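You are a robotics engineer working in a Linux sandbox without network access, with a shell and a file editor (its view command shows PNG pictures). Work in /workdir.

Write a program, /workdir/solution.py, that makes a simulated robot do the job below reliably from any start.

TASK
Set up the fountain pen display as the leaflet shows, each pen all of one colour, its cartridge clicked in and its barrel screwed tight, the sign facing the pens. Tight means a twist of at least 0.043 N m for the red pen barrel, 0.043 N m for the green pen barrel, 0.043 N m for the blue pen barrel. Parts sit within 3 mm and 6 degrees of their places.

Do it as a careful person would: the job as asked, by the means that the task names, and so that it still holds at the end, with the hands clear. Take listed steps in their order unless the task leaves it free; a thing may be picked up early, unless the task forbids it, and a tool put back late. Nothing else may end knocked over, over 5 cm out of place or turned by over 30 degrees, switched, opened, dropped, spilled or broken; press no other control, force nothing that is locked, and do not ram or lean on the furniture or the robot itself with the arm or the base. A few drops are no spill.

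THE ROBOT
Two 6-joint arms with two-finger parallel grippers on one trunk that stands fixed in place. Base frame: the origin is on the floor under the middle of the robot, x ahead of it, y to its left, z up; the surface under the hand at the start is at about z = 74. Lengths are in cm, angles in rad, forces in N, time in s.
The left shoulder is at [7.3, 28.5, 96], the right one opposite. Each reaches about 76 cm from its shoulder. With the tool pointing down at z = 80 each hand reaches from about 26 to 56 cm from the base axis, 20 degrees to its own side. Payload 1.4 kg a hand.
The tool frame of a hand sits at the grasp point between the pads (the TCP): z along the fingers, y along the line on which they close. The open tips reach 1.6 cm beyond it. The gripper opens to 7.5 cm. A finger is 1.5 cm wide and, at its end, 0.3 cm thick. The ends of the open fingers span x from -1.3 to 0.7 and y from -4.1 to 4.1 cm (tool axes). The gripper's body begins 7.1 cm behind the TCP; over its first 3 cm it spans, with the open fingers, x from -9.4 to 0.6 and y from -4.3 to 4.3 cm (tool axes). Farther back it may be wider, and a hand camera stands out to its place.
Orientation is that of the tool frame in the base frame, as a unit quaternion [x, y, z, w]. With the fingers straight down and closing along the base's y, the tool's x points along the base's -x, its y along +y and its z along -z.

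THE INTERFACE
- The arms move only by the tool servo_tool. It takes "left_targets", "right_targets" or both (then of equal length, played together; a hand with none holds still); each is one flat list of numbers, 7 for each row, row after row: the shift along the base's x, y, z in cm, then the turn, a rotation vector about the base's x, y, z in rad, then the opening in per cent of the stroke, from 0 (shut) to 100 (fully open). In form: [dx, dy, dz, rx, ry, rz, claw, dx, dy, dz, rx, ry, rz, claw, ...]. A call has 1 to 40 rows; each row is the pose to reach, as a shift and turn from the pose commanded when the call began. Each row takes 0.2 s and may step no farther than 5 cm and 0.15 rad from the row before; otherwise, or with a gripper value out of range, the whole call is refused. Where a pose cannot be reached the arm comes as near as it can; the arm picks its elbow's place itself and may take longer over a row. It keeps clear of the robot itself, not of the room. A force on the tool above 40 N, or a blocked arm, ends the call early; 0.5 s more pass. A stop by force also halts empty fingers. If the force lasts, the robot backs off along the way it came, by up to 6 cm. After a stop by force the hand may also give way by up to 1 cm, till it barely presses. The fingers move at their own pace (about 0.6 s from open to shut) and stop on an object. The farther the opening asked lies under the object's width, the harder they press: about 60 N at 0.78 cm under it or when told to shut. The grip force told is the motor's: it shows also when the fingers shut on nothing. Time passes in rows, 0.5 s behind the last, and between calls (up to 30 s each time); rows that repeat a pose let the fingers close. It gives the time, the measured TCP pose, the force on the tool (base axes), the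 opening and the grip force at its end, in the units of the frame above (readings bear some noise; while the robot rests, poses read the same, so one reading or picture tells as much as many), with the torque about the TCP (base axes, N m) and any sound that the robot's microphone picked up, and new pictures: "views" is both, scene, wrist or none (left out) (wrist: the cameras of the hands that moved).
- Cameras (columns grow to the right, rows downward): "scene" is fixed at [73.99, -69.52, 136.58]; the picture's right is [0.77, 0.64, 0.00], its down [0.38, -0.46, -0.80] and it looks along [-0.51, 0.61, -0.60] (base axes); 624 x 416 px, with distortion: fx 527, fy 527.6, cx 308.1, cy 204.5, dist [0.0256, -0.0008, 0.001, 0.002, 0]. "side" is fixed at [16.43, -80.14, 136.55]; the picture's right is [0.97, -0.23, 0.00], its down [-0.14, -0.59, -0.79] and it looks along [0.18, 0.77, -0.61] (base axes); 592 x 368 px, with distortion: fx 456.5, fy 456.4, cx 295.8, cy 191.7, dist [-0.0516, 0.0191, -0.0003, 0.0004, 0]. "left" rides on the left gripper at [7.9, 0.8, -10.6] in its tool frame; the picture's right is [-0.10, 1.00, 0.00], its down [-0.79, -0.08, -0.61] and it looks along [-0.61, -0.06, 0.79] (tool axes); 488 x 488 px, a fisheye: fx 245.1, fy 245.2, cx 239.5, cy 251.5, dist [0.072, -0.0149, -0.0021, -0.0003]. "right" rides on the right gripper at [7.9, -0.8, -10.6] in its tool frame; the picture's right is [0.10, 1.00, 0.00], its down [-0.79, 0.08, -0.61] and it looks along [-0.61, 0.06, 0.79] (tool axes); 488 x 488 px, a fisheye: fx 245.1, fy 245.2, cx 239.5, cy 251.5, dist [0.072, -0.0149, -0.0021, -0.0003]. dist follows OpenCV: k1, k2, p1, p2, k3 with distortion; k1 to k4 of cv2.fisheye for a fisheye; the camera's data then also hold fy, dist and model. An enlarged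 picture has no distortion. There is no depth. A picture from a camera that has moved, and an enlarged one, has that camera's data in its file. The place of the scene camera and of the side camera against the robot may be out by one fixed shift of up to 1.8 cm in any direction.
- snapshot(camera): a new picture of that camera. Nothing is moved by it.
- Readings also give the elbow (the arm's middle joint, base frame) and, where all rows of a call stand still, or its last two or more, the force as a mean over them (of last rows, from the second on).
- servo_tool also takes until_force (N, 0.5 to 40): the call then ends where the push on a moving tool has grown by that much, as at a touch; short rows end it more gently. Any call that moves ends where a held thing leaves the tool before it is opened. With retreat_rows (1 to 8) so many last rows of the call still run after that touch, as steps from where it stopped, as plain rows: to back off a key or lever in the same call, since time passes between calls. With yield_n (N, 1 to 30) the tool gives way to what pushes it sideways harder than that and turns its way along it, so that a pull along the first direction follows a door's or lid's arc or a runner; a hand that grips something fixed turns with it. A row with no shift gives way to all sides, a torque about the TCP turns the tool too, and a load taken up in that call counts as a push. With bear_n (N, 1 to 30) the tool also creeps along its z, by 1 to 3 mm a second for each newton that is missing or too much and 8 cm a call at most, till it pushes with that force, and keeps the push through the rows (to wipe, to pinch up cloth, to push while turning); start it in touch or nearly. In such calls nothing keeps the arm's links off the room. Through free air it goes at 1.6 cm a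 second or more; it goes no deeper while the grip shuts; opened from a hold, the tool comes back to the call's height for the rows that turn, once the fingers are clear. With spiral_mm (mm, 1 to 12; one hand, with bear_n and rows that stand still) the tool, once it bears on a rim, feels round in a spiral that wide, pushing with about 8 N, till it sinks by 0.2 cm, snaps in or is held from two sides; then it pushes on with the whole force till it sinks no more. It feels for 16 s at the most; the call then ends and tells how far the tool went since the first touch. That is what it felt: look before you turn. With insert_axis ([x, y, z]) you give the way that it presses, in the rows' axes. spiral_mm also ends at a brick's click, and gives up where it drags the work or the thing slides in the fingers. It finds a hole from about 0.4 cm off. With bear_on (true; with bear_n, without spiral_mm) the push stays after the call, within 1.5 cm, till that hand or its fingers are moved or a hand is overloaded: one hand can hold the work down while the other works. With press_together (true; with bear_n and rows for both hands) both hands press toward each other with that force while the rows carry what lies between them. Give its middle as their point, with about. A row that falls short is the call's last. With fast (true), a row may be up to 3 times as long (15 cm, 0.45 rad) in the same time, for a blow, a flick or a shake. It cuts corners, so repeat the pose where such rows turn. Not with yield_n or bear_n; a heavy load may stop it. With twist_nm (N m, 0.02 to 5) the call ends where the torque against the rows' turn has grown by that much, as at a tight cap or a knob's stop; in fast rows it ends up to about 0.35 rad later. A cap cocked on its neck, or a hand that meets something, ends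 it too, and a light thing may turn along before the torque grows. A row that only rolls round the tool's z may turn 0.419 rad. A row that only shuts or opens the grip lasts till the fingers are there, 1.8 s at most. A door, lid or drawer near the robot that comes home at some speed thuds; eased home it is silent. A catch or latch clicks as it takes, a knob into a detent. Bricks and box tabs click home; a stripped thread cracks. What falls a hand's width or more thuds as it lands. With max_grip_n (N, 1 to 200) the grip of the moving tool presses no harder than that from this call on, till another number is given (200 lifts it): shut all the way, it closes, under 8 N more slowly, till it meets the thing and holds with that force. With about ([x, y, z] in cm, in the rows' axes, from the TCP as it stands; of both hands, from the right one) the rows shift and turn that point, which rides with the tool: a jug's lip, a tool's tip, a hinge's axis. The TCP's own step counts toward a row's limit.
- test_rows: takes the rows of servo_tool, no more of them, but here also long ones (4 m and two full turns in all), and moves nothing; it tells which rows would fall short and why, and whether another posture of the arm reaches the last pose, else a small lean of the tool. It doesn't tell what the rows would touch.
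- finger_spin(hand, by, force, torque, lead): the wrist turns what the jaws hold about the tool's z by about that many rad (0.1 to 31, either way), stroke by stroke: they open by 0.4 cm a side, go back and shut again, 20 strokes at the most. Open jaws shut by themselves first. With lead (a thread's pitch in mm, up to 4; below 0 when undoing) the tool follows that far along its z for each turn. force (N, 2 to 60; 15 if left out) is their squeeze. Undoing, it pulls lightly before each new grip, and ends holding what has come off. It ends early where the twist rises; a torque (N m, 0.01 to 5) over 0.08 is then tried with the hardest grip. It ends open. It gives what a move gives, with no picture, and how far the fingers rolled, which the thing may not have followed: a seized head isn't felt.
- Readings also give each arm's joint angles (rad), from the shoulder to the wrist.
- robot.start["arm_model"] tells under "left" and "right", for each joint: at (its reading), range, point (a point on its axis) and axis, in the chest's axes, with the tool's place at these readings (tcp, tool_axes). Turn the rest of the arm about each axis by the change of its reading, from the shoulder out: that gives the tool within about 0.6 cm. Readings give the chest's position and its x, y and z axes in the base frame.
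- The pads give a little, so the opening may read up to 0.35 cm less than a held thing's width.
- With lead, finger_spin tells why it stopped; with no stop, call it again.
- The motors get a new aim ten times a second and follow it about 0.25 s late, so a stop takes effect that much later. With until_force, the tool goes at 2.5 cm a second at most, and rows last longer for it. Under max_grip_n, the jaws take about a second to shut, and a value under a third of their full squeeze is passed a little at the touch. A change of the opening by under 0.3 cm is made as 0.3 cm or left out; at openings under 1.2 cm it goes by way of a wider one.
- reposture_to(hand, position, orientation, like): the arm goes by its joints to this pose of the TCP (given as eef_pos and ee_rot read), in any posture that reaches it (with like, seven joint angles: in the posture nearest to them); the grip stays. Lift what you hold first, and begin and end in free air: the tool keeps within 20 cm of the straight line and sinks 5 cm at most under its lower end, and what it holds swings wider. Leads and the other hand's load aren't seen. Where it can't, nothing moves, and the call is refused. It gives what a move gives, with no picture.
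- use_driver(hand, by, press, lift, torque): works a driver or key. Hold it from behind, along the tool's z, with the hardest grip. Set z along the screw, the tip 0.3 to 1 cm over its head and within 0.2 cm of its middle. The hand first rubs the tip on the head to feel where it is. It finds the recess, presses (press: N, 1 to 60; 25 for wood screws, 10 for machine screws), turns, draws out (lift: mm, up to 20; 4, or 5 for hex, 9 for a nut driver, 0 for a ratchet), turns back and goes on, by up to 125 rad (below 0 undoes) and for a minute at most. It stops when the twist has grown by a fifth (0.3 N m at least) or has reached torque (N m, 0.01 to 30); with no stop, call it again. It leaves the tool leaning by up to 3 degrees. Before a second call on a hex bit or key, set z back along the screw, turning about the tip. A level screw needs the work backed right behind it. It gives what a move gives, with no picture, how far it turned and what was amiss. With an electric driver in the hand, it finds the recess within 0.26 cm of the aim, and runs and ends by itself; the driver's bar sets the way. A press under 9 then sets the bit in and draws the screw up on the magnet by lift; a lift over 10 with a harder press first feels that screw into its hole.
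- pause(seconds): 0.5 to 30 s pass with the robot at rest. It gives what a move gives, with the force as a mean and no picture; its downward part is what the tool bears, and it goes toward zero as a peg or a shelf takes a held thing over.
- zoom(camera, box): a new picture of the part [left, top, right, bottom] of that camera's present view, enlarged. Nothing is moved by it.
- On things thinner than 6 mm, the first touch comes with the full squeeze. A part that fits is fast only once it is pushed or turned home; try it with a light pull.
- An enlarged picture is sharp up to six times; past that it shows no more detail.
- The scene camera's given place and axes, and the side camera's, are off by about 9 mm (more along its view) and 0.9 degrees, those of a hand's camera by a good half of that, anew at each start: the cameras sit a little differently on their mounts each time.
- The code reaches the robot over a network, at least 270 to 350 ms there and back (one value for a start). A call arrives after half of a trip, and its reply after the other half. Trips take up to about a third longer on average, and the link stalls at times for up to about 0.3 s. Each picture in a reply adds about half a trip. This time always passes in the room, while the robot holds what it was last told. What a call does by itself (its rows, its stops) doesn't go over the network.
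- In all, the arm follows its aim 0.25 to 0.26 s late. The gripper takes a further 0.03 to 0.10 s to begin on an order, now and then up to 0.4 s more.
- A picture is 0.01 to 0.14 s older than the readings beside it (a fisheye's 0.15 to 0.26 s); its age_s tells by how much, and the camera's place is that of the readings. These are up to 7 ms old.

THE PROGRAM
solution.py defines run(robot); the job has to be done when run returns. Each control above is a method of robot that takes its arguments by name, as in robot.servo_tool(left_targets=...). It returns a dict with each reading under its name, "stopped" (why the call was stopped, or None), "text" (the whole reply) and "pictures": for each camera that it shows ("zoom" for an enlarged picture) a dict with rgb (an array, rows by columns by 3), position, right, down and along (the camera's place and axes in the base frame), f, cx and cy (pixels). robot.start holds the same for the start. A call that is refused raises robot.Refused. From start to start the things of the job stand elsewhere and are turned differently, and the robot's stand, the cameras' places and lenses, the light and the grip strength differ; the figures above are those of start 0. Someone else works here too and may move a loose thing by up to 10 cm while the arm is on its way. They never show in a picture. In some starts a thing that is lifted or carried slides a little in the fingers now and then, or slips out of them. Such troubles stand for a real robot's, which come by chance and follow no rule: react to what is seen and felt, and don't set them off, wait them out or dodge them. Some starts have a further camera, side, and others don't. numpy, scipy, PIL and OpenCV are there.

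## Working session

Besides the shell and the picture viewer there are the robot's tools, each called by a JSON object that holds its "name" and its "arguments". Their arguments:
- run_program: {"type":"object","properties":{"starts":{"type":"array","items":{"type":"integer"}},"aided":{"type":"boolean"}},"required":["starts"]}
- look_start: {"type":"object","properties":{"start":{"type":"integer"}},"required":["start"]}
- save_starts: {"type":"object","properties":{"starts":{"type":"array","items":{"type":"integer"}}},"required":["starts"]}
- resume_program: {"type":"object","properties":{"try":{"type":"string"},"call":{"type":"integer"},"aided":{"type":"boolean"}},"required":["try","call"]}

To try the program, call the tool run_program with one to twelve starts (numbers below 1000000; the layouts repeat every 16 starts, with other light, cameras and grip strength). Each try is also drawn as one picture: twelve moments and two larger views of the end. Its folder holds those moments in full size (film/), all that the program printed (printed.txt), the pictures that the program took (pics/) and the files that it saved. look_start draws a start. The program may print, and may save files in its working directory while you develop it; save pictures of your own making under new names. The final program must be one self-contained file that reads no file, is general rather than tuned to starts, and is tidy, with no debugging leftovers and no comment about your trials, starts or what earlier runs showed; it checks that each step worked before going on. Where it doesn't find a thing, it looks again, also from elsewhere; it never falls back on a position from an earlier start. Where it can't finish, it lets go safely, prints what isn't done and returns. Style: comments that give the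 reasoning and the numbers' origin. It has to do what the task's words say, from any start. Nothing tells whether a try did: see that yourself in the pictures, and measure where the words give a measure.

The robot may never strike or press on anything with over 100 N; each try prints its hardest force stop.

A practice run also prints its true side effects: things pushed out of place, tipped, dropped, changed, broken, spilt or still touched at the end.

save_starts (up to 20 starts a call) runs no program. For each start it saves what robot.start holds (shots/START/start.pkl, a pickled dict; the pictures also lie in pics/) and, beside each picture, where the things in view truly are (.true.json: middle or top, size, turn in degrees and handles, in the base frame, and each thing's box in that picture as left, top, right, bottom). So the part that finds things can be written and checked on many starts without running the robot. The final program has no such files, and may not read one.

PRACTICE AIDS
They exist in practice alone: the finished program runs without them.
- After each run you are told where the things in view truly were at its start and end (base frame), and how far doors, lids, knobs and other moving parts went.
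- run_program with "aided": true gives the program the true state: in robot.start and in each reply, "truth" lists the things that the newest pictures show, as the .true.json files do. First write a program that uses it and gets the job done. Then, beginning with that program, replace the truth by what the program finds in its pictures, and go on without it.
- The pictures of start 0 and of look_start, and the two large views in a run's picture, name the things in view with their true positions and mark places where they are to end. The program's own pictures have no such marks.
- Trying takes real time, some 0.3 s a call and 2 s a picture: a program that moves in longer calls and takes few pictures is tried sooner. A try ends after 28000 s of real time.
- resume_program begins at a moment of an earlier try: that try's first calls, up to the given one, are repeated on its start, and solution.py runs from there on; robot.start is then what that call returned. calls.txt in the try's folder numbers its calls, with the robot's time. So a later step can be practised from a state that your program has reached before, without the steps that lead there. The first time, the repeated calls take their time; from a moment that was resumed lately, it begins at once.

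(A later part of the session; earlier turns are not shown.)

```bash
cd /workdir && dev/F 031_start114 310 350; echo ------; dev/F 031_start114 560 588
```

```text
 133 242 side sees red nib unit 0.84/100 d [0 0 0] r [0 0 -0.2]
 133 242 OFF red nib unit aside 0.00 height -0.01 + 0.00 lean 0.2
 133 242 CHECKPOINT 1 133
 133 242 > persist green nib unit
 133 242 > install green nib unit
 133 242 > fetch green nib unit
 133 242 > pick left green nib unit grip(tilt 102 w 1.11 span 2.00 c 2.3) 3.50
 133 242 > reach_for left green nib unit grip(tilt 102 w 1.11 span 2.00 c 2.3) 3.50
 134 253 right 31 rows at [23.2 -50.1 99] miss mm [1.7 -0.9 0.4]
 135 257 left 15 rows at [55.6 49.2 81.7] miss mm [-1.6 2.7 1]
 136 257 > close_in left [0 0 1.6] 0.25
 137 260 left 9 rows at [55.9 49.1 78.5] miss mm [1.6 1.3 4]
 139 263 left 8 rows at [55.9 49 78.2] miss mm [1.1 0.5 1.2]
 141 266 left 7 rows at [55.8 49 76.3] miss mm [0.2 0.3 7.8]
 141 266 > shut_on left green nib unit grip(tilt 102 w 1.11 span 2.00 c 2.3)
 142 270 left grip (0, 15) -> gap 0.00 force 23.3
 142 270 TROUBLE the left hand shut to 0.00 cm on the green nib unit
 142 270 > recover green nib unit 1
 142 270 > free_hands green nib unit
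 142 270 > back_off left
 144 273 left grip (1.2,) -> gap 1.20 force 0.1
 146 276 left 11 rows at [56 48.8 80.4] miss mm [-2.5 -1.3 -6.6]
 146 276 > track stand
 147 276 scene sees stand 1.00/240 d [-0 -0 -0] r [0 -0 0]
 147 276 > track nib holder
 148 276 > track barrel holder
 149 276 > sees green nib unit
 149 276 > go_and_see left [55.64 46.8 74.77]
 150 283 left 15 rows at [49.6 55.8 80.7] miss mm [2.3 3.3 5.8]
 151 283 left sees nib holder 1.00/62 d [-0.4 0.4 0.6] r [0.1 0 0]
 151 283 left MISSES green nib unit 0.07/91
 151 283 > find [green nib unit]
 152 288 left 17 rows at [23 50 98.9] miss mm [-0.4 -0.2 -0.7]
 154 288 scene sees green nib unit 0.78/94 d [0.3 0.3 -0.3] r [-0.2 -0.4 2.9]
 154 288 > install green nib unit
 154 288 > fetch green nib unit
 154 288 TROUBLE no hand can get at the green nib unit
 154 288 > free_hands
 154 288 CHECKPOINT 1 154
------
 246 464 CHECKPOINT 2 246
 246 464 > persist green nib unit
 246 464 > install green nib unit
 246 464 > fetch green nib unit
 246 464 TROUBLE no hand can get at the green nib unit
 246 464 > recover green nib unit 1
 246 464 > free_hands green nib unit
 246 464 > back_off right
 249 472 right 10 rows at [58.9 12.9 86.4] miss mm [-1.3 -1.4 -10.3]
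 249 472 > track stand
 250 472 scene sees stand 1.00/225 d [0 -0 -0] r [-0 -0 0]
 250 472 > track nib holder
 251 472 > track barrel holder
 252 472 > sees green nib unit
 252 472 > go_and_see left [55.22 46 74.76]
 253 481 right 33 rows at [23.2 -50 99.3] miss mm [2 0.5 2.7]
 254 486 left 17 rows at [48.9 54.7 80.7] miss mm [0.1 0.3 4.9]
 255 486 left roll 7.8
 255 486 left sees green nib unit 0.87/37 d [-0.3 0.3 -0.5] r [-0.2 -0.2 -0.1]
 255 486 > install green nib unit
 255 486 > fetch green nib unit
 255 486 TROUBLE no hand can get at the green nib unit
 255 486 > free_hands
 255 486 > back_off left
 258 493 left 10 rows at [48.8 54.6 84.9] miss mm [-1.3 -1.1 -6.8]
 258 493 CHECKPOINT 2 258
```

```bash
cd /workdir && cat src/40_things.py
```

```text
# ----------------------------------------------------------------------------------------------
# The things. Their sizes are measured off enlarged pictures. Each has its z up when it stands
# as it should, the boxes that it fills, its outline, and the patches by which it is searched for.
# ----------------------------------------------------------------------------------------------

TABLE = 74.0
COLOURS = ("red", "green", "blue")
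HERE = np.eye(4)


class Thing:
    plane = 0.0      # height over the table at which its patches show
    patches = []     # (shade, weight, (x from, x to, y from, y to)) in a view from above
    grain = 0.5      # cm for a pixel of that view
    yaws = np.arange(0, 180, 7.5) * DEG  # how the patches may be turned there
    turns = (0, math.pi)                 # and the thing against them
    reach = 1.8      # cm by which its outline may then be off
    marks = []       # (point, shades): where it must show one of these
    reversed = spin(2, math.pi)          # how it may be taken for itself, turned round
    sure = 0.7       # the share of its outline that must fit when it is searched for

    def __init__(self, name):
        self.name, self.node, self.parent, self.known = name, None, None, False

    def pose(self):
        return self.node.value if self.parent is None else self.parent.pose() @ self.node.value

    def nodes(self):
        return [self.node] + ([] if self.parent is None else self.parent.nodes())

    def block(self):
        """The thing on the table that it stands in, or itself."""
        return self.parent.block() if isinstance(self.parent, Thing) else self

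    def placed_boxes(self):
        T = self.pose()
        return [(T @ local, low, high) for local, low, high in self.boxes]

    def corners(self):
        return np.vstack([apply(T, box_corners(low, high)) for T, low, high in self.placed_boxes()])

    def middle(self):
        return self.corners().mean(axis=0)

    def outline(self, eye):
        return self.edges

    def resting(self, x, y, yaw):
        """Its pose on the table, when its patches lie at this place."""
        return upright(x, y, TABLE - self.boxes[0][1][2], yaw)

    def settled(self, T):
        """The pose on the table that is nearest to T."""
        return self.resting(T[0, 3], T[1, 3], yaw_of(T))

    def doubt(self, T, shift_cm, yaw):
        """The covariance of its pose while it rests on the table."""
        return variances(shift_cm, shift_cm, 0.02, 0.0015, 0.0015, yaw)

    def play(self, size):
        """The covariance of a shift by about `size` cm, such as it can make where it is."""
        if self.parent is None:
            return self.doubt(self.pose(), size, size / 8) - self.doubt(self.pose(), 0, 0)
        spread = variances(*[size] * 3, *[size / 6] * 3)
        if not isinstance(self.parent, Thing):  # between two pads it swivels more easily still
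            spread += carried(shift(*-PAD) @ self.node.value, variances(0, 0, 0, 0, size / 3, 0))
        return spread


def top_of(block):
    """The height of a block's top; None stands for the table."""
    return TABLE if block is None else block.pose()[2, 3]


def spot(shade, half_x, half_y, rim):
    """Patches for a rectangle of one shade, with other shades around it."""
    ratio = half_x * half_y / ((half_x + rim) * (half_y + rim) - half_x * half_y)
    return [(shade, 1 + 0.6 * ratio, (-half_x, half_x, -half_y, half_y)),
            (shade, -0.6 * (1 + ratio), (-half_x - rim, half_x + rim, -half_y - rim, half_y + rim))]


class Stand(Thing):
    """Its frame lies in the middle of its top; the pens stand toward -y."""

    SOCKETS = {"red": (-9.2, -2.0), "green": (-3.4, -2.0), "blue": (2.4, -2.0)}
    SLOT, RECESS = (-3.4, 3.6), (8.85, -1.2)
    boxes = [(HERE, (-12.5, -5, -4), (12.5, 5, 0))]
    plane, patches = 2.5, spot("wood", 12.5, 5, 2.5)
    edges = np.vstack(
        [polygon_edge(rectangle(0, 0, 0, 12.5, 5), ANY, 0.6, 0.6),
         polygon_edge(rectangle(*SLOT, 0, 7.05, 0.23), LIGHTER, 0.6),
         polygon_edge(rectangle(*RECESS, 0, 2.05, 2.05), ANY, 0.4, 0.6)]
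        + [polygon_edge(hexagon(x, y, 0, 1.3), LIGHTER, 0.18) for x, y in SOCKETS.values()]
        + [circle_edge((x, y - 2, 0.01), 0.5, unit(to_wood), 12, 0.5) for (x, y), to_wood
           in zip(SOCKETS.values(), [(-0.3, 0.6, 0.1), (0.9, 0.1, 0.1), (0.75, 0.45, -0.5)])])


class NibHolder(Thing):
    """The block that the sign starts in, leaning back in its slot."""

    SIGN = shift(0, 3.5, -1.0) @ spin(0, -3 * DEG)
    boxes = [(HERE, (-8.5, -6, -3.8), (8.5, 6, 0))]
    plane, patches = 3.0, spot("white", 8.5, 6, 2.5)
    marks = [((x, y, 0), ("white",)) for x in (-7, -2.6, 2.6, 7) for y in (-4.5, 0)]
    edges = np.vstack([circle_edge((x, -3, 0), 0.75, LIGHTER, 20, 1.5) for x in (-5.2, 0, 5.2)])

    def outline(self, eye):
        return np.vstack([self.edges, box_edges(eye, *self.boxes[0][1:], 0.5, 0.3)])


class BarrelHolder(Thing):
    """A plate with holes for the cartridges (toward -y) and pegs for the barrels."""

    PLACES = (-5.2, 0.0, 5.2)
    boxes = [(HERE, (-8.5, -6, -2.0), (8.5, 6, 0))]
    plane, patches = 1.8, spot("white", 8.5, 6, 2.5)

    @property
    def marks(self):
        """Till it has been found, its barrels tell it from the other block."""
        return [] if self.known else [((x, 3, z), COLOURS) for x in self.PLACES for z in (0.7, 1.8, 3)]

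    def outline(self, eye):
        plate = box_edges(eye, *self.boxes[0][1:], 0.4, 0.3)
        if self.known:
            return plate
        return np.vstack([plate] + [flanks(eye - (x, 3, 0), (0.3, 0.77), (5.5, 0.77), ANY, 0.4, 0.6)
                                    + np.r_[x, 3, np.zeros(11)] for x in self.PLACES])


class Leaflet(Thing):
    """A board on an easel, only ever in the way. Its frame lies in its lower edge."""

    BOARD = spin(0, -28 * DEG)
    boxes = [(BOARD, (-21, 0, 0), (21, 0.6, 29.7)), (HERE, (-21, 0, 0), (21, 19.3, 0.5))]
    patches = [("table", 1.0, (-20, 20, -1.6, 0)), ("table", -1.0, (-20, 20, 0, 2.4))]
    yaws, turns, sure = np.arange(-135, -44, 3) * DEG, (0,), 0.4
    edges = polygon_edge(apply(BOARD, [(-21, 0, 0.2), (21, 0, 0.2), (21, 0, 29.7), (-21, 0, 29.7)]), ANY, 1.0)

    def resting(self, x, y, yaw):
        return upright(x, y, TABLE, yaw)


class Part(Thing):
    """A thing that has to be set in a place: `seat`, in the frame of the thing `base`.

    It is free above its seat from the height `clear` on, and a close fit below `entry`.
    """

    fold = 1        # how many times in a turn about its z it looks the same
    squeeze = 25    # N
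    flats = (None, 0, 0)  # the width across its flat sides, the first one's direction, their spacing
    handle = 0.0    # a hand that is to set it in place must hold it above this height
    rest = 0.0      # how far it is raised from its resting pose when it has to be put down
    close_fit = 0.0  # the height on it at which the close fit begins
    leans = inset = None  # for a part that goes in corner first: how it leans, how far in the corner lands
    passing_grips = []    # by which one hand holds it while the other changes its grip
    base = seat = None
    turned = 0

    def seats(self):
        return self.base.pose() @ self.seat @ spin(2, 2 * math.pi * np.arange(self.fold) / self.fold)

    def place(self):
        """The one of its like seats that it is meant for."""
        return self.seats()[self.turned]

    def turn_for(self, seat):
        self.turned = self.turned if seat is None else seat
        return seat is not None

    def tool_over(self, height):
        """The pose of the hand that holds it, when it is this high over its place."""
        return shift(z=height) @ self.place() @ inv(self.node.value)

    def offset(self):
        """How far the start of its close fit is from where it should end up."""
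        return apply(self.pose(), self.close_fit * EZ) - apply(self.place(), self.close_fit * EZ)

    def lies(self):
        return False

    def sunk(self):
        """Whether it has gone in past the rim of its seat."""
        off = self.offset()
        return not self.lies() and norm(off[:2]) < 0.45 and off[2] < self.entry - 0.35

    def grip_frame(self):
        """The pose that its grips are counted from."""
        return self.pose()

    def pick_grips(self):
        return self.grips

    def held_by_end(self):
        """Whether a hand holds it from above, as it must to set it in place."""
        T = self.node.value
        return T[2, 2] < 0.1 and abs(T[1, 2]) < 0.3 and apply(inv(T), PAD)[2] > self.handle

    def face(self, direction, width):
        """The way across it, near this direction of its frame, in which the pads come to lie."""
        angle = math.atan2(direction[1], direction[0])
        if width == self.flats[0]:
            angle -= wrap(angle - self.flats[1], self.flats[2])
        return np.array([math.cos(angle), math.sin(angle), 0])


class Rod(Part):
    """A slim part of one colour, with its frame at its lower end."""

    grain, yaws, reach = 0.25, np.arange(0, 180, 15) * DEG, 0.5
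    fold = 24

    def __init__(self, colour):
        super().__init__(f"{colour} {self.kind}")
        self.colour, self.leaving = colour, LEAVING[colour]
        self.patches = spot(colour, (self.dyed[1] - self.dyed[0]) / 2, 0.85 * self.radius, 0.7)
        self.plane, self.reversed = 1.3 * self.radius, about(np.mean(self.dyed) * EZ, spin(0, math.pi))
        self.marks = [((0, 0, z), (colour,)) for z in np.interp([0.15, 0.3, 0.45, 0.6], [0, 1], self.dyed)]

    def resting(self, x, y, yaw):
        return upright(x, y, TABLE + self.radius, yaw) @ spin(1, math.pi / 2) @ shift(z=-np.mean(self.dyed))

    def settled(self, T):
        middle = apply(T, np.mean(self.dyed) * EZ)
        return pose(swing(T[:3, 2], unit(T[:3, 2] * (1, 1, 0))) @ T[:3, :3],
                    (middle[0], middle[1], TABLE + self.radius)) @ shift(z=-np.mean(self.dyed))

    def doubt(self, T, shift_cm, yaw):
        level = carried(pose(T[:3, :3]), variances(shift_cm, shift_cm, 0.06, 0.015, 0.015, yaw))
        return level + variances(0, 0, 0, 0, 0, 0.3)

    def lies(self):
        return not isinstance(self.parent, Arm) and lean_of(self.pose()) > 1

    def grip_frame(self):
        """Lying, it is gripped from above however it has rolled."""
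        T = self.pose()
        return T @ spin(2, math.atan2(-T[2, 1], -T[2, 0])) if self.lies() else T

    def pick_grips(self):
        return self.lying_grips if self.lies() else self.grips


def post(radius, low, high):
    return HERE, (-radius, -radius, low), (radius, radius, high)


class Nib(Rod):
    """From its point up: nib and feed, the coloured hexagon, a steel collar, the threaded spigot."""

    kind, radius, length, dyed = "nib unit", 0.73, 5.8, (1.86, 4.6)
    FLATS, RIM, COLLAR, SPIGOT = 1.26, 0.775, 4.9, 0.555
    boxes = [post(0.35, 0, 1.86), post(0.64, 1.86, 4.6), post(RIM, 4.6, COLLAR), post(SPIGOT, COLLAR, length)]
    fold, squeeze = 6, 45
    clear, entry, close_fit, handle = 3.1, 1.24, 1.86, 4.5
    grips = all_round(top_grips(COLLAR + 0.12, 2 * SPIGOT), 24, fold)
    # Close by a wall there may be room for the fingers only at the spigot, or at the feed.
    lying_grips = (table_grips([(2.7, 0), (3.5, 0.6)], radius, FLATS) + table_grips([(1.1, 1.5)], radius, 0.7, True)
                   + table_grips([(5.55, 0), (5.8, 0.4)], radius, 2 * SPIGOT, True))

    def outline(self, eye):
        low, high = self.dyed
        ridges = hexagon(0, 0, 0, self.FLATS)
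        facing = (ridges + np.roll(ridges, -1, axis=0)) / 2
        shown = facing @ eye > (self.FLATS / 2) ** 2
        above = eye[2] > self.length + 0.3 * math.hypot(eye[0], eye[1])
        parts = [flanks(eye, (self.COLLAR, self.SPIGOT), (self.length, self.SPIGOT), ANY, 0.15, 0.7),
                 flanks(eye, (high, self.RIM), (self.COLLAR, self.RIM), ANY, 0.1, 0.5),
                 near_arc(eye, self.COLLAR, self.RIM, None if above else EZ, ANY, 0.4, 4.0 if above else 2.1),
                 near_arc(eye, self.length, self.SPIGOT, None if above else EZ, ANY, 0.5, 6.2 if above else 2.1),
                 near_arc(eye, high, self.RIM if eye[2] > high else 0.66, EZ, self.leaving)]
        for k, (ridge, after) in enumerate(zip(ridges, np.roll(ridges, -1, axis=0))):
            if shown[k] != shown[k - 1]:
                parts.append(line_edge(ridge + (low + 0.2) * EZ, ridge + (high - 0.3) * EZ, ridge, self.leaving, 0.13))
            # The hexagon ends in a short chamfer. Seen from the point, its colour ends at the far side.
            if shown[k] == (eye[2] > low - 0.1 * norm(eye)):
                parts.append(line_edge(0.9 * ridge + low * EZ, 0.9 * after + low * EZ, -EZ, self.leaving, 0.15))
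        if above:
            parts.append(circle_edge((0, 0, self.length), 0.37, LIGHTER, 16))
        return np.vstack(parts)

    def roll_in(self, view, T, hidden):
        """By how much it is turned about its axis against T, in the camera's frame, or None.

        The outline hardly tells, but the hexagon's faces differ in shade.
        """
        eye = inv(T)[:3, 3]
        degrees = round(math.atan2(eye[1], eye[0]) / DEG) + np.arange(-52, 53)
        z, angle = np.meshgrid(np.linspace(self.dyed[0] + 0.2, self.dyed[1] - 0.3, 16), degrees * DEG)
        points = np.stack([self.radius * np.cos(angle), self.radius * np.sin(angle), z], -1)
        uv = view.pixels(apply(T, points))
        seen = view.shows(uv) & ~hidden(points.reshape(-1, 3), eye).reshape(z.shape)
        level, score = np.log(view.sample(uv, 1.0) + 14), np.zeros(60)
        for k in range(3, len(degrees) - 3):
            both = seen[k - 3] & seen[k + 3]
            if both.sum() >= 4:
                step = np.median((level[k + 3] - level[k - 3])[both], axis=0)
                score[degrees[k] % 60] += math.tanh(norm(step) / 0.4)
        best = int(score.argmax())
        score = np.roll(score, 30 - best)
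        if score[30] < 0.06 + 1.6 * np.delete(score, np.arange(22, 39)).max():
            return None
        peak = np.maximum(score[24:37] - score[30] / 2, 0)
        return (best - 30 + np.average(np.arange(-6, 7), weights=peak)) * DEG


class Tube(Rod):
    """A round part: coloured, with a pale band. Its `sides` are the lines (height, radius) along which
    its colour ends, a little inside its true outline."""

    def seats(self):
        """The nib unit rocks in its socket, but rights itself under what is set on it."""
        T = self.base.pose()
        return about(apply(T, Nib.length * EZ), pose(swing(T[:3, 2], EZ))) @ super().seats()

    def outline(self, eye):
        r, (below, above) = self.sides[0][1][1], self.band
        parts = [flanks(eye, low, high, self.leaving, self.length / 28) for low, high in self.sides]
        parts += [near_arc(eye, below, r, EZ, self.leaving), near_arc(eye, above, r, -EZ, self.leaving)]
        for way, (z, radius) in ((-1, self.sides[0][0]), (1, self.sides[-1][1])):
            facing = way * (eye[2] - z) > 0
            parts.append(near_arc(-eye if facing else eye, z, radius, way * EZ, self.leaving, 0.7))
        return np.vstack(parts)


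class Cartridge(Tube):
    kind, radius, length, dyed, band = "cartridge", 0.35, 3.8, (0, 3.8), (3.0, 3.31)
    sides = [((0.0, 0.2), (0.18, 0.333)), ((0.18, 0.333), (3.0, 0.333)), ((3.31, 0.333), (3.8, 0.3))]
    boxes = [post(radius, 0, length)]
    in_holder = (-3, -1)
    clicked, pressed = False, 0  # whether it has been heard to snap in, and how often it has had the full push
    clear = entry = 0.9
    seat = shift(z=Nib.length - entry)
    grips = all_round(top_grips(2.1, 2 * radius), 24, 24)
    lying_grips = table_grips([(0.7, 0)], radius, 2 * radius)


class Barrel(Tube):
    kind, radius, length, dyed, band = "barrel", 0.775, 8.4, (0, 8.4), (5.85, 6.2)
    sides = [((0.0, 0.76), (5.85, 0.76)), ((6.2, 0.76), (7.85, 0.63)), ((7.85, 0.63), (8.4, 0.39))]
    boxes = [post(radius, 0, length)]
    in_holder, squeeze, rest = (3, 0), 40, 90 * DEG  # laid flat, it would roll away
    THREAD = 0.3  # it comes to rest this far over the collar, and is drawn down in three turns
    turns_made = 0.0
    seat, entry = shift(z=Nib.COLLAR + THREAD), Nib.length - Nib.COLLAR - THREAD
    clear = entry + Cartridge.length - Cartridge.entry
    turning_grips = top_grips(4.4, 2 * radius)
    grips = all_round(turning_grips, 24, 24)
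    lying_grips = table_grips([(2.4, 0), (1.2, 0.5)], radius, 2 * radius)


class Sign(Part):
    """Its frame lies in its lower edge; the print faces -y."""

    LOW, HIGH = (-7, -0.2, 0), (7, 0.2, 7.5)
    boxes = [(HERE, LOW, HIGH)]
    flats = (0.4, math.pi / 2, math.pi)
    clear = entry = 1.2
    seat = shift(*Stand.SLOT, -entry)
    squeeze, leans, inset = 50, np.array([8, 3, 0.8]) * DEG, np.array([0.4, 0.22])
    grips = all_round([Grip(shift(x=x) @ grip.T, 0.4, grip.cost + (x / 6) ** 2)
                       for x in (-5.5, -3, 0, 3, 5.5) for grip in top_grips(5.3, 0.4)]
                      + [Grip(shift(x=-5.4) @ from_the_top(5, tilt), 0.4, 3) for tilt in (68, 78, 90, -30)], 2, 1)

    # Held by its lower edge or low by a side, it leaves the other hand room for any of these.
    passing_grips = all_round([Grip(shift(x, 0, 2.2) @ spin(1, angle) @ from_the_top(0, tilt), 0.4, abs(tilt) / 30)
                               for x, angle in ((-3, math.pi), (3, math.pi), (-4.8, -math.pi / 2), (4.8, math.pi / 2))
                               for tilt in (-25, 0, 25)], 2, 1)

    def play(self, size):
        """Flat between the pads, it can hardly but slide and swivel in its own plane."""
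        if not isinstance(self.parent, Arm):
            return super().play(size)
        flex = min(size, 0.12)
        return carried(shift(*-PAD) @ self.node.value, variances(size, flex, size, flex / 6, size / 3, flex / 6))

    def pick_grips(self):
        """Out of easy reach it is pinched askew, and comes into line as it leaves the slot."""
        return self.grips + [grip.askew(apply(grip.T, (0, 0, 0.9)), 0, angle, 1 + (angle / 14) ** 2)
                             for grip in self.grips for angle in (-10, 10, -17, 17, -24, 24)]

    def outline(self, eye):
        return box_edges(eye, self.LOW, self.HIGH, 0.35)


class Bottle(Part):
    """Its frame lies in the middle of its base."""

    SHOULDER, CAP, TOP, ROUND = 4.0, 1.32, 5.6, 0.4
    LABEL = [(-1.41, -2, 1.5), (1.41, -2, 1.5), (1.41, -2, 3.33), (-1.41, -2, 3.33)]
    boxes = [post(2, 0, SHOULDER), post(CAP, SHOULDER, TOP)]
    plane, grain, reach = 2.5, 0.4, 0.9
    yaws, turns = (0,), np.arange(0, 90, 22.5) * DEG
    patches = [("table", -1.0, (-2, 2, -2, 2)), ("table", 0.9, (-5.5, 5.5, -5.5, 5.5)), ("dark", 0.5, (-2, 2, -2, 2))]
    marks = [(corner, ("dark", "white", "blue")) for corner in rectangle(0, 0, SHOULDER, 1.3, 1.3)]
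    fold, flats, sure = 4, (4.0, 0, math.pi / 2), 0.6
    clear = entry = 1.2
    seat = shift(*Stand.RECESS, -entry)
    leans, inset = np.array([6, 6, 0]) * DEG, np.array([0.35, 0.35])
    grips = all_round(top_grips(1.8, 4.0), 4, fold) + all_round(top_grips(SHOULDER + 0.25, 2 * CAP, 0.7), 24, fold)

    def outline(self, eye):
        labels = [polygon_edge(apply(turned, self.LABEL), -LIGHTER, 0.25)
                  for turned in spin(2, np.arange(4) * math.pi / 2) if unit(eye - 2.5 * EZ) @ turned[:3, 1] < -0.27]
        inner = 1.98 - self.ROUND
        body = skyline(eye, (-inner, -inner, self.ROUND), (inner, inner, self.SHOULDER - self.ROUND), self.ROUND, LIGHTER, 0.3)
        body = body[~Boxes(self.boxes[1:]).hide(body[:, :3], eye, -0.05)]
        cap = np.vstack([circle_edge((0, 0, self.TOP - 0.1), self.CAP, ANY, 20),
                         flanks(eye, (self.SHOULDER + 0.1, self.CAP), (self.TOP - 0.15, self.CAP), ANY, 0.25)])
        # Against the dark glass the dark cap hardly shows.
        behind = cap[:, :3] + 20 * unit(cap[:, :3] - eye)
        cap[Boxes(self.boxes[:1]).hide(behind, eye, 0.0), 12] = 0.2
        return np.vstack(labels + [body, cap])
```

```bash
cd /workdir && ls runs/031_start114/ov | sed -n 1,400p | awk -F_ '$1>=134 && $1<=156' | tr '\n' ' '; sed -n 318,326p runs/031_start114/log.txt; dev/V 031_start114 3 1 136 138 140 151 154 255 2>&1 | tail -1
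```

```text
0136_left.jpg 0138_left.jpg 0140_left.jpg 0147_scene.jpg 0148_scene.jpg 0149_scene.jpg 0151_left.jpg 0153_scene.jpg 0154_scene.jpg 0156_left.jpg  134  253         right 31 rows at [ 23.2 -50.1  99. ] miss mm [ 1.7 -0.9  0.4] q [ 4  3 -6 -1  3  4]
 135  257         left 15 rows at [55.6 49.2 81.7] miss mm [-1.6  2.7  1. ] q [ 7 -8 11 -6  6  7]
 136  257       > close_in left  [0.  0.  1.6]  0.25
 137  260          left 9 rows at [55.9 49.1 78.5] miss mm [1.6 1.3 4. ] q [ -1  -1 -15  11  -6   0]
 139  263          left 8 rows at [55.9 49.  78.2] miss mm [1.1 0.5 1.2] q [ 0 -3  1 -4 -1  2]
 141  266         left 7 rows at [55.8 49.  76.3] miss mm [0.2 0.3 7.8] q [  1 -16   1  11   2  -2]
 141  266      > shut_on left green nib unit grip(tilt 102 w 1.11 span 2.00 c 2.3)
 142  270         left grip (0, 15) -> gap 0.00 force 23.3
 142  270   TROUBLE the left hand shut to 0.00 cm on the green nib unit
```

View /workdir/dev/a.png

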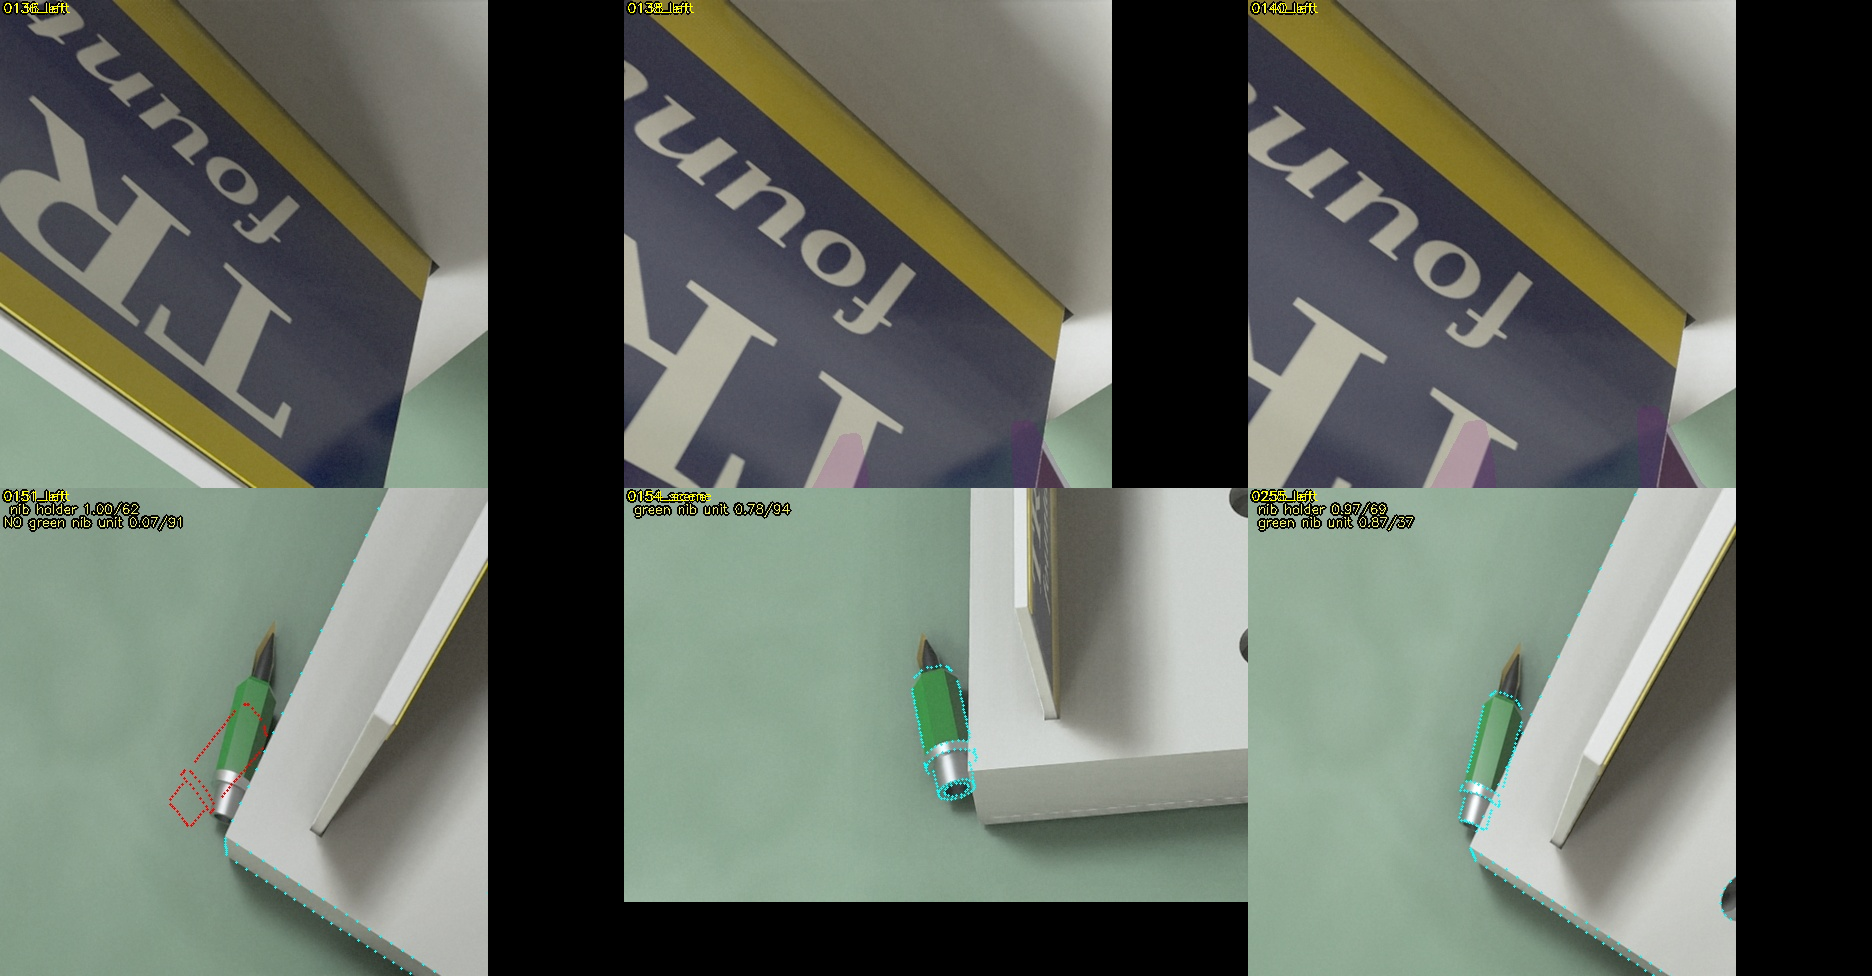

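```bash
cd /workdir && cat src/38_hand.py; grep -n "TROUBLE\|CHECKPOINT\|!!\|OFF BAD" runs/031_start124/log.txt | cut -c1-150 | head -60
```

```text
# ----------------------------------------------------------------------------------------------
# The hand's shape, in the tool frame.
# ----------------------------------------------------------------------------------------------

STROKE = 7.5
DOWN = pose(np.diag([-1.0, 1, -1]))
FRONT, BACK, TIP = 0.62, -0.5, 1.6  # a finger's end: its x (the camera is at the front) and its z
PAD = np.array([0, 0, TIP - 0.5])   # where small things are held
FINGER_Z = [-5.5, -4.6, -3.3, -1.0, TIP]
FINGER_BACK = [-9.5, -9.5, -5.6, -2.9, BACK]
FINGER_THICK = [2.45, 2.25, 1.72, 0.77, 0.29]


def finger_balls():
    """Balls (x, y, z, radius) that fill the +y finger of a shut hand."""
    balls, z = [], TIP - 0.15
    while z > -5.5:
        r = np.interp(z, FINGER_Z, FINGER_THICK) / 2
        back, front = np.interp(z, FINGER_Z, FINGER_BACK) + r, FRONT - r
        balls += [(x, r, z, r) for x in np.linspace(back, front, min(6, 2 + int((front - back) / (2.2 * r))))]
        z -= 1.9 * r
    return np.array(balls)


def fill(low, high, size):
    """Balls that cover a box, about `size` apart."""
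    span = np.subtract(high, low)
    count = np.ceil(span / size).astype(int)
    cell = span / count
    return np.array([np.r_[low + cell * (np.array(k) + 0.5), 0.42 * norm(cell)] for k in np.ndindex(*count)])


FINGER = finger_balls()
# Rails, motor, camera and its stick. The radii include 0.4 cm for the doubt in the hand's lean.
BODY = np.vstack([fill((-9.5, -4.4, -9.0), (FRONT, 4.4, -5.5), 3.5), [(-4.4, 0, z, 3.2) for z in (-11, -14, -17)],
                  [(8.9, 0, -11.8, 2.3)], [(x, 0, -11.9, 1.0) for x in (-0.5, 1.5, 3.5, 5.5)]]) + (0, 0, 0, 0.4)
# Balls on the joint frames of the upper arm, the forearm and the wrist with its side motor.
LIMBS = {1: [(0, 0, z, 4.6) for z in (6, 13, 20, 26.4)],
         2: [(-0.24 * z, 0, z, 4.2) for z in (5, 10, 15, 20, 24.5)],
         3: [(-4.0, 0, 3.5, 3.8), (-4.5, 0, 7.4, 3.8)]}


def hand_balls(gap):
    finger = FINGER + (0, gap / 2, 0, 0)
    return np.vstack([finger, finger * (1, -1, 1, 1), BODY])


def hand_hulls(gap):
    """Convex pieces of the hand, as corner lists: what it hides in a picture."""
    rings = [[(x, gap / 2 + y, z) for x in (np.interp(z, FINGER_Z, FINGER_BACK), FRONT)
              for y in (0, np.interp(z, FINGER_Z, FINGER_THICK))] for z in (-5.5, -4.6, -3.3, -2.1, -1, -0.1, 0.8, TIP)]
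    fingers = [np.array(a + b) * (1, side, 1) for a, b in zip(rings, rings[1:]) for side in (-1, 1)]
    return fingers + [box_corners((-9.5, -4.4, -9), (FRONT, 4.4, -5.5)), box_corners((-7.3, -3, -20), (-1.5, 3, -9))]


def finger_edges(gap):
    """The fingers' outline as the hand's own camera sees it: they are darker than all else."""
    parts = []
    for side in (-1, 1):
        def at(x, y, z):
            return np.array([x, side * (gap / 2 + y), z])
        outer = [at(FRONT, 0.28, 1.44), at(FRONT, 0.72, -1.0), at(FRONT, 1.9, -3.98)]
        inner = [at(0.5, 0, 1.62), at(-0.45, 0, 1.62), at(-2.64, 0, -1.24)]
        parts += [line_edge(a, b, side * EY, LIGHTER, 0.2) for a, b in zip(outer, outer[1:])]
        parts += [line_edge(a, b, -side * EY, LIGHTER, 0.25) for a, b in zip(inner, inner[1:])]
        parts.append(line_edge(at(FRONT, 0.08, TIP), at(FRONT, 0.25, TIP), EZ, LIGHTER, 0.05))
    return np.vstack(parts)


def aimed(heading, tilt):
    """Tool orientations with the fingers tilted from straight down toward a heading.

    The camera lies on the side away from the heading, so a positive tilt lowers it.
    """
    return spin(2, heading) @ spin(1, -np.asarray(tilt)) @ DOWN


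def grid(*values):
    return [axis.ravel() for axis in np.meshgrid(*values, indexing="ij")]


def placed(R, points):
    T = R.copy()
    T[..., :3, 3] = points
    return T


def from_the_top(low, tilt):
    """A tool pose that pinches the z axis from above, with the fingertips down to height `low`.

    A tilted finger meets the axis near its lowest corner, so that much of its pad lies on it.
    """
    x = (FRONT + BACK) / 2 + 0.38 * np.clip(tilt / 25, -1, 1)
    dip = max((corner - x) * math.sin(tilt * DEG) for corner in (FRONT, BACK))
    return shift(z=low + dip) @ aimed(0, tilt * DEG) @ shift(-x, 0, -TIP)


def from_the_side(z, tilt, past):
    """A tool pose that pinches the z axis at height z, with the fingertips `past` beyond it."""
    behind = (past - (FRONT - BACK) / 2 * abs(math.cos(tilt * DEG))) / abs(math.sin(tilt * DEG))
    return shift(z=z) @ aimed(0, tilt * DEG) @ shift(-(FRONT + BACK) / 2, 0, behind - TIP)


def lowest_tip(T, gap, down):
    """How far the fingertips of a hand at T reach in a direction."""
    return float((apply(T, box_corners((BACK, -gap / 2 - 0.3, TIP), (FRONT, gap / 2 + 0.3, TIP))) @ down).max())


class Grip:
    """A way to hold a thing: the tool's pose T in its frame. A makeshift one only serves to move
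    the thing out into the open.

    The fingers may shut on it askew, from the pose `entry` with `span` between them, and turn it.
    """

    def __init__(self, T, width, cost, makeshift=False, kind=None, entry=None, span=None):
        self.T, self.width, self.cost, self.makeshift, self.kind = T, width, cost, makeshift, kind or self
        self.entry, self.span = T if entry is None else entry, span or width

    def askew(self, point, axis, angle, cost):
        """The same grip, begun with the hand turned about an axis through a point of the thing."""
        entry = about(point, spin(axis, angle * DEG)) @ self.T
        span = self.width / math.cos(angle * DEG) + 1.4 * abs(math.tan(angle * DEG))
        return Grip(self.T, self.width, self.cost + cost, self.makeshift, self.kind, entry, span)


def all_round(grips, count, fold):
    """Grips from `count` headings round the z axis. Those that the thing's symmetry (`fold` times
    in a turn) makes alike are of one kind."""
    return [Grip(spin(2, 2 * math.pi * k / count) @ grip.T, grip.width, grip.cost,
                 kind=(grip, k % max(1, count // fold))) for grip in grips for k in range(count)]


def top_grips(low, width, cost=0.0):
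    """A tilt of about 15 degrees keeps the hand under its wrist, where it is stiffest."""
    return [Grip(from_the_top(low, tilt), width, cost + ((tilt - 15) / 35) ** 2)
            for tilt in (-15, 0, 10, 20, 30, 38, 45, 52, 59)]


def table_grips(places, radius, width, makeshift=False):
    """Grips on a rod that lies with its x pointing down, with the fingertips on the table.

    To reach far or keep off a wall, the hand may lean along the rod and across it, and may come
    askew: the rod then swivels into line as the fingers shut.
    """
    grips = []
    for (z, cost), way, lean, across in itertools.product(
            places, (-1, 1), (0, -12, 12, -25, 25, -35, 35, -45, 45, -55, 55), (0, -12, 12, -24, 24, -33, 33)):
        T = spin(2, (across + 90 - 90 * way) * DEG) @ from_the_side(z, way * (90 + lean), 0.6 * radius)
        grip = Grip(shift(x=radius - lowest_tip(T, width, EX)) @ T, width,
                    cost + (lean / 40) ** 2 + (across / 17) ** 2, makeshift)
        grips += [grip.askew((0, 0, z), 0, angle, (angle / 24) ** 2) for angle in (0, -15, 15, -28, 28, -40, 40)]
    return grips
108:  45   78  CHECKPOINT 0 45
264: 109  190  CHECKPOINT 1 109
272: 111  197   TROUBLE seen from near, the green nib unit needs another grip
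309: 126  215   TROUBLE the green nib unit is not where it was
369: 160  284   TROUBLE the left hand shut to 0.00 cm on the green nib unit
600: 263  473  CHECKPOINT 2 263
734: 325  591  CHECKPOINT 3 325
826: 362  645      !! servo_tool None heard: snap
846: 368  652  CHECKPOINT 4 368
925: 400  699      !! servo_tool None heard: snap
945: 406  705  CHECKPOINT 5 406
1024: 441  755      !! servo_tool None heard: snap
1042: 447  762  CHECKPOINT 6 447
1197: 499  859   TROUBLE the red barrel is not between the fingers
1257: 539  939   TROUBLE the red barrel is not where it was
1315: 576 1010   TROUBLE the red barrel is not where it was
1437: 639 1155   TROUBLE the red barrel is not where it was
1505: 694 1278   TROUBLE cannot find the red barrel
1509: 697 1284  CHECKPOINT 6 697
1684: 780 1516     !! servo_tool stopped in row 25 (left hand): the torque grew by the amount asked; the commanded pose is now the measured one 
1690: 784 1529     !! servo_tool stopped in row 7 (left hand): the torque grew by the amount asked; the commanded pose is now the measured one 
1696: 788 1539     !! servo_tool stopped in row 7 (left hand): the torque grew by the amount asked; the commanded pose is now the measured one 
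1719: 794 1545  CHECKPOINT 7 794
1902: 875 1782     !! servo_tool stopped in row 15 (right hand): the torque grew by the amount asked; the commanded pose is now the measured one 
1908: 879 1792     !! servo_tool stopped in row 4 (right hand): the torque grew by the amount asked; the commanded pose is now the measured one 
1927: 885 1798  CHECKPOINT 8 885
1930: 885 1798   TROUBLE cannot find the red barrel
1995: 937 1925   TROUBLE cannot find the red barrel
1999: 940 1932  CHECKPOINT 8 940
2130: 989 2003  CHECKPOINT 9 989
2217:1032 2077  CHECKPOINT 10 1032
```

```bash
cd /workdir && cat src/75_look.py
```

```text
# ----------------------------------------------------------------------------------------------
# Getting about and finding things.
# ----------------------------------------------------------------------------------------------


class Lookout:
    def __init__(self, robot):
        self.world = World(robot)
        self.planner, self.colours_known = Planner(self.world), False

    def way(self, arm, angles):
        stops = self.planner.route(arm, angles)
        return np.vstack([arm.sweep(a, b) for a, b in zip(stops, stops[1:])])

    def travel(self, arm, angles):
        arm.follow(self.way(arm, angles))
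        # The arm sags by a centimetre at most. More means that the robot counts its rows from elsewhere.
        if norm((arm.pose() - arm.chain.fk(angles))[:3, 3]) > 1.7:
            arm.take_stock()
            arm.follow(arm.sweep(arm.angles(), angles))

    @staticmethod
    def parking(arm):
        """Out to its own side, where it hides little and is out of the other arm's way."""
        side = np.sign(arm.chain.base[1, 3])
        return arm.solve(placed(aimed(0.9 * side, 0), (23, 50 * side, 99)))[0]

    def parked(self, arm):
        return np.abs(self.parking(arm) - arm.angles()).max() < 0.15

    def park(self, arm):
        if not self.parked(arm):
            self.travel(arm, self.parking(arm))

    def nearest_arms(self, point):
        return sorted(self.world.arms, key=lambda arm: norm(arm.chain.base[:3, 3] - point))

    def go_and_see(self, arm, point, **options):
        """Point the hand's camera at a place. False if the arm cannot."""
        self.park(self.world.other(arm))
        angles = self.planner.viewpoint(arm, point, **options)
        if angles is not None:
            self.travel(arm, angles)
        return angles is not None

    def look(self, eye, things, points=None, margin=1.0):
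        """Take an enlarged picture and learn from it. Tells for each thing whether it was seen."""
        world = self.world
        view = world.picture(eye, things[-1].corners() if points is None else points, margin)
        if eye in world.arms:
            world.see_fingers(eye, view)
        for block in world.blocks():
            if block not in things:
                world.observe(eye, view, block, 0.8, widen=False)
        return [world.observe(eye, view, thing) for thing in things]

    def seen_anyhow(self, part):
        """Whether a hand still feels a part, or a fixed camera sees it."""
        return (part.parent in self.world.arms and part.parent.gap > 0.15
                or any(self.look(eye, [part], margin=3.0)[0] for eye in self.world.fixed))

    def sees(self, part):
        """Whether a part is where it is believed to be."""
        for arm in self.nearest_arms(part.middle()):
            if self.go_and_see(arm, part.middle(), ignore=[part], distance=18):
                if isinstance(part.parent, Thing):
                    self.recognise(arm, self.world.picture(arm), part.parent.block())
                seen = self.look(arm, [part], margin=4)[0]
                if seen is not None:
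                    return seen
        return self.seen_anyhow(part)

    def spot(self, eye, view, thing):
        """Search a whole picture for a thing, and make sure of it in an enlarged one.
        A rod may have fallen on a block."""
        world = self.world
        for block in [None] + (world.blocks() if isinstance(thing, Rod) else []):
            for x, y, yaw, _ in world.candidates(eye, view, thing, 2, block):
                T = shift(z=top_of(block) - TABLE) @ thing.resting(x, y, yaw)
                corners = np.vstack([apply(T @ local, box_corners(low, high)) for local, low, high in thing.boxes])
                if world.locate(eye, world.picture(eye, corners, 3.0), thing, block):
                    return True
        return False

    def find(self, things):
        """Find things anywhere on the table: from the fixed cameras, then with the hands'.
        What is not found is left unknown."""
        world, missing = self.world, [thing for thing in things if thing.patches]
        last = [(*thing.middle()[:2], TABLE) for thing in things if thing.known]
        for thing in things:
            thing.known = False

        def search(eye):
            view = world.picture(eye)
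            for thing in list(missing):
                if self.spot(eye, view, thing):
                    missing.remove(thing)
                    self.furnish(thing)
            return not missing

        for arm in world.arms:
            self.park(arm)
        if any(search(eye) for eye in world.fixed):
            return
        # What they cannot see lies behind something, so the hands look down from all over.
        places = np.array(last + [(x, y, TABLE) for x in (58, 36) for y in (24, 42, 6, -12, -30, -45)])
        for place in sorted(places, key=lambda place: min([norm(place - point) for point in last], default=0)):
            arm = self.nearest_arms(place)[0]
            if self.go_and_see(arm, place, distance=24, lowest=90, steep=True) and search(arm):
                return

    def furnish(self, holder):
        """What stands in a holder is known as soon as the holder is."""
        world = self.world
        if holder is world.nib_holder and not world.sign.known:
            world.put(world.sign, holder, holder.SIGN, variances(0.05, 0.05, 0.03, 0.03, 0.005, 0.005))
        if holder is world.barrel_holder and not world.barrels["red"].known:
            self.set_out(world.barrels, COLOURS)
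            self.set_out(world.cartridges, COLOURS)

    def set_out(self, parts, order):
        holder = self.world.barrel_holder
        for colour, x in zip(order, holder.PLACES):
            part = parts[colour]
            self.world.put(part, holder, shift(x, *part.in_holder), variances(0.03, 0.03, 0.02, 0.012, 0.012, 0.1))

    def read_colours(self, eye):
        """Which way round the barrel holder stands, and which colour where in it. False if the
        picture leaves a doubt."""
        world, holder = self.world, self.world.barrel_holder
        view = world.picture(eye, np.vstack([holder.corners(), holder.middle() + 9 * EZ]))
        if not world.observe(eye, view, holder):
            return False
        for _ in range(2):
            clear = all([self.vote(eye, view, parts) for parts in (world.barrels, world.cartridges)])
            fits = [world.fit(eye, view, rod, False) for rod in (*world.barrels.values(), *world.cartridges.values())]
            if clear and sum(fit.agree > 0.6 for fit in fits) >= 4:
                return True
            world.turn_round(holder)
        return False

    def vote(self, eye, view, parts):
        """Set a row of rods out by the shades at their places. Tells whether those are clear."""
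        world, holder, rod, votes = self.world, self.world.barrel_holder, parts["red"], []
        for x in holder.PLACES:
            points = np.add((x, *rod.in_holder), np.outer(np.linspace(0.35, 0.7, 8) * rod.length, EZ))
            shades = view.shades(view.pixels(apply(inv(eye.camera()) @ holder.pose(), points)), world.table_colour[eye])
            votes.append({colour: int(np.sum(shades == SHADES.index(colour))) for colour in COLOURS})
        tally = sorted((sum(vote[colour] for vote, colour in zip(votes, order)), order)
                       for order in itertools.permutations(COLOURS))
        self.set_out(parts, tally[-1][1])
        return tally[-1][0] >= tally[-2][0] + 5

    def recognise(self, eye, view, block):
        """Learn from a known block how a camera stands, however far out that is."""
        world = self.world
        if world.observe(eye, view, block, 0.85, widen=False):
            return True
        fit = world.search(eye, view, block, 0.8)
        if fit is None:
            return False
        if world.surprise(eye, block, fit) > 6 and eye in world.arms:
            if self.track(block):
                return self.recognise(eye, view, block)
            eye.unsettle(0.7)
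        if world.surprise(eye, block, fit) > 6:
            return False
        world.learn(eye, block, fit)
        return True

    def track(self, block):
        """The blocks are loose. If a fixed camera misses one, it is found anew; tells whether it had moved."""
        world, before = self.world, block.pose()
        for eye in world.fixed:
            if world.observe(eye, world.picture(eye, block.corners(), 3), block, 0.7):
                break
            if self.spot(eye, world.picture(eye), block):
                break
        # The barrel holder's plate looks the same either way round.
        if block is world.barrel_holder and block.pose()[:3, 0] @ before[:3, 0] < 0:
            world.turn_round(block)
        return norm(gap_between(before, block.pose()) * (1, 1, 1, 0, 0, 10)) > 1

    def calibrate(self, arm):
        """The joints read some degrees wrong. Views of the blocks from four sides tell by how much."""
        world, sides = self.world, []
        holders = sorted((world.nib_holder, world.barrel_holder), key=lambda h: norm(h.middle() - arm.chain.base[:3, 3]))
        for turn in range(8):
            target = holders[0] if turn in (1, 2, 5) else world.stand
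            if not self.go_and_see(arm, target.middle(), ignore=[target], distance=26 + 2 * turn % 6, unlike=sides,
                                   lowest=93, bent=len(sides) < 3):
                continue
            view = world.picture(arm)
            world.see_fingers(arm, view)
            if self.recognise(arm, view, target):
                for block in (world.stand, *holders):
                    if block is not target:
                        world.observe(arm, view, block, 0.85, widen=False)
                self.look(arm, [target])
                if target is world.barrel_holder and not self.colours_known:
                    self.colours_known = self.read_colours(arm)
                sides.append(unit(target.middle() - arm.camera()[:3, 3]))
            if len(sides) == 4:
                return
        if not sides:
            raise Trouble(f"the {arm.name} hand's camera does not find the stand")

    def survey(self):
        world = self.world
        for arm in world.arms:
            world.see_fingers(arm, arm.lens)
        # Till all is found, the hands keep above the tallest part and short of the leaflet.
        self.planner.unexplored = [(HERE, (60, -70, TABLE), (90, 70, 101)), (HERE, (14, -70, TABLE), (90, 70, 85))]
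        blocks = [world.stand, world.barrel_holder, world.nib_holder]
        self.find(blocks + [world.leaflet])
        for block in blocks:
            if not block.known:
                raise Trouble(f"cannot find the {block.name}")
        if world.leaflet.known:
            del self.planner.unexplored[0]
        for eye in world.fixed:
            self.recognise(eye, world.picture(eye, world.stand.corners(), 5), world.stand)
        self.colours_known = any(self.read_colours(eye) for eye in world.fixed)
        for arm in world.arms:
            self.calibrate(arm)
        for arm in self.nearest_arms(world.barrel_holder.middle()) * 2:
            if not self.colours_known and self.go_and_see(arm, world.barrel_holder.middle(), ignore=world.things):
                self.colours_known = self.read_colours(arm)
        if not self.colours_known:
            raise Trouble("cannot tell the colours in the barrel holder")
        self.find([world.bottle, *world.nibs.values()])
        self.planner.unexplored.pop()
```

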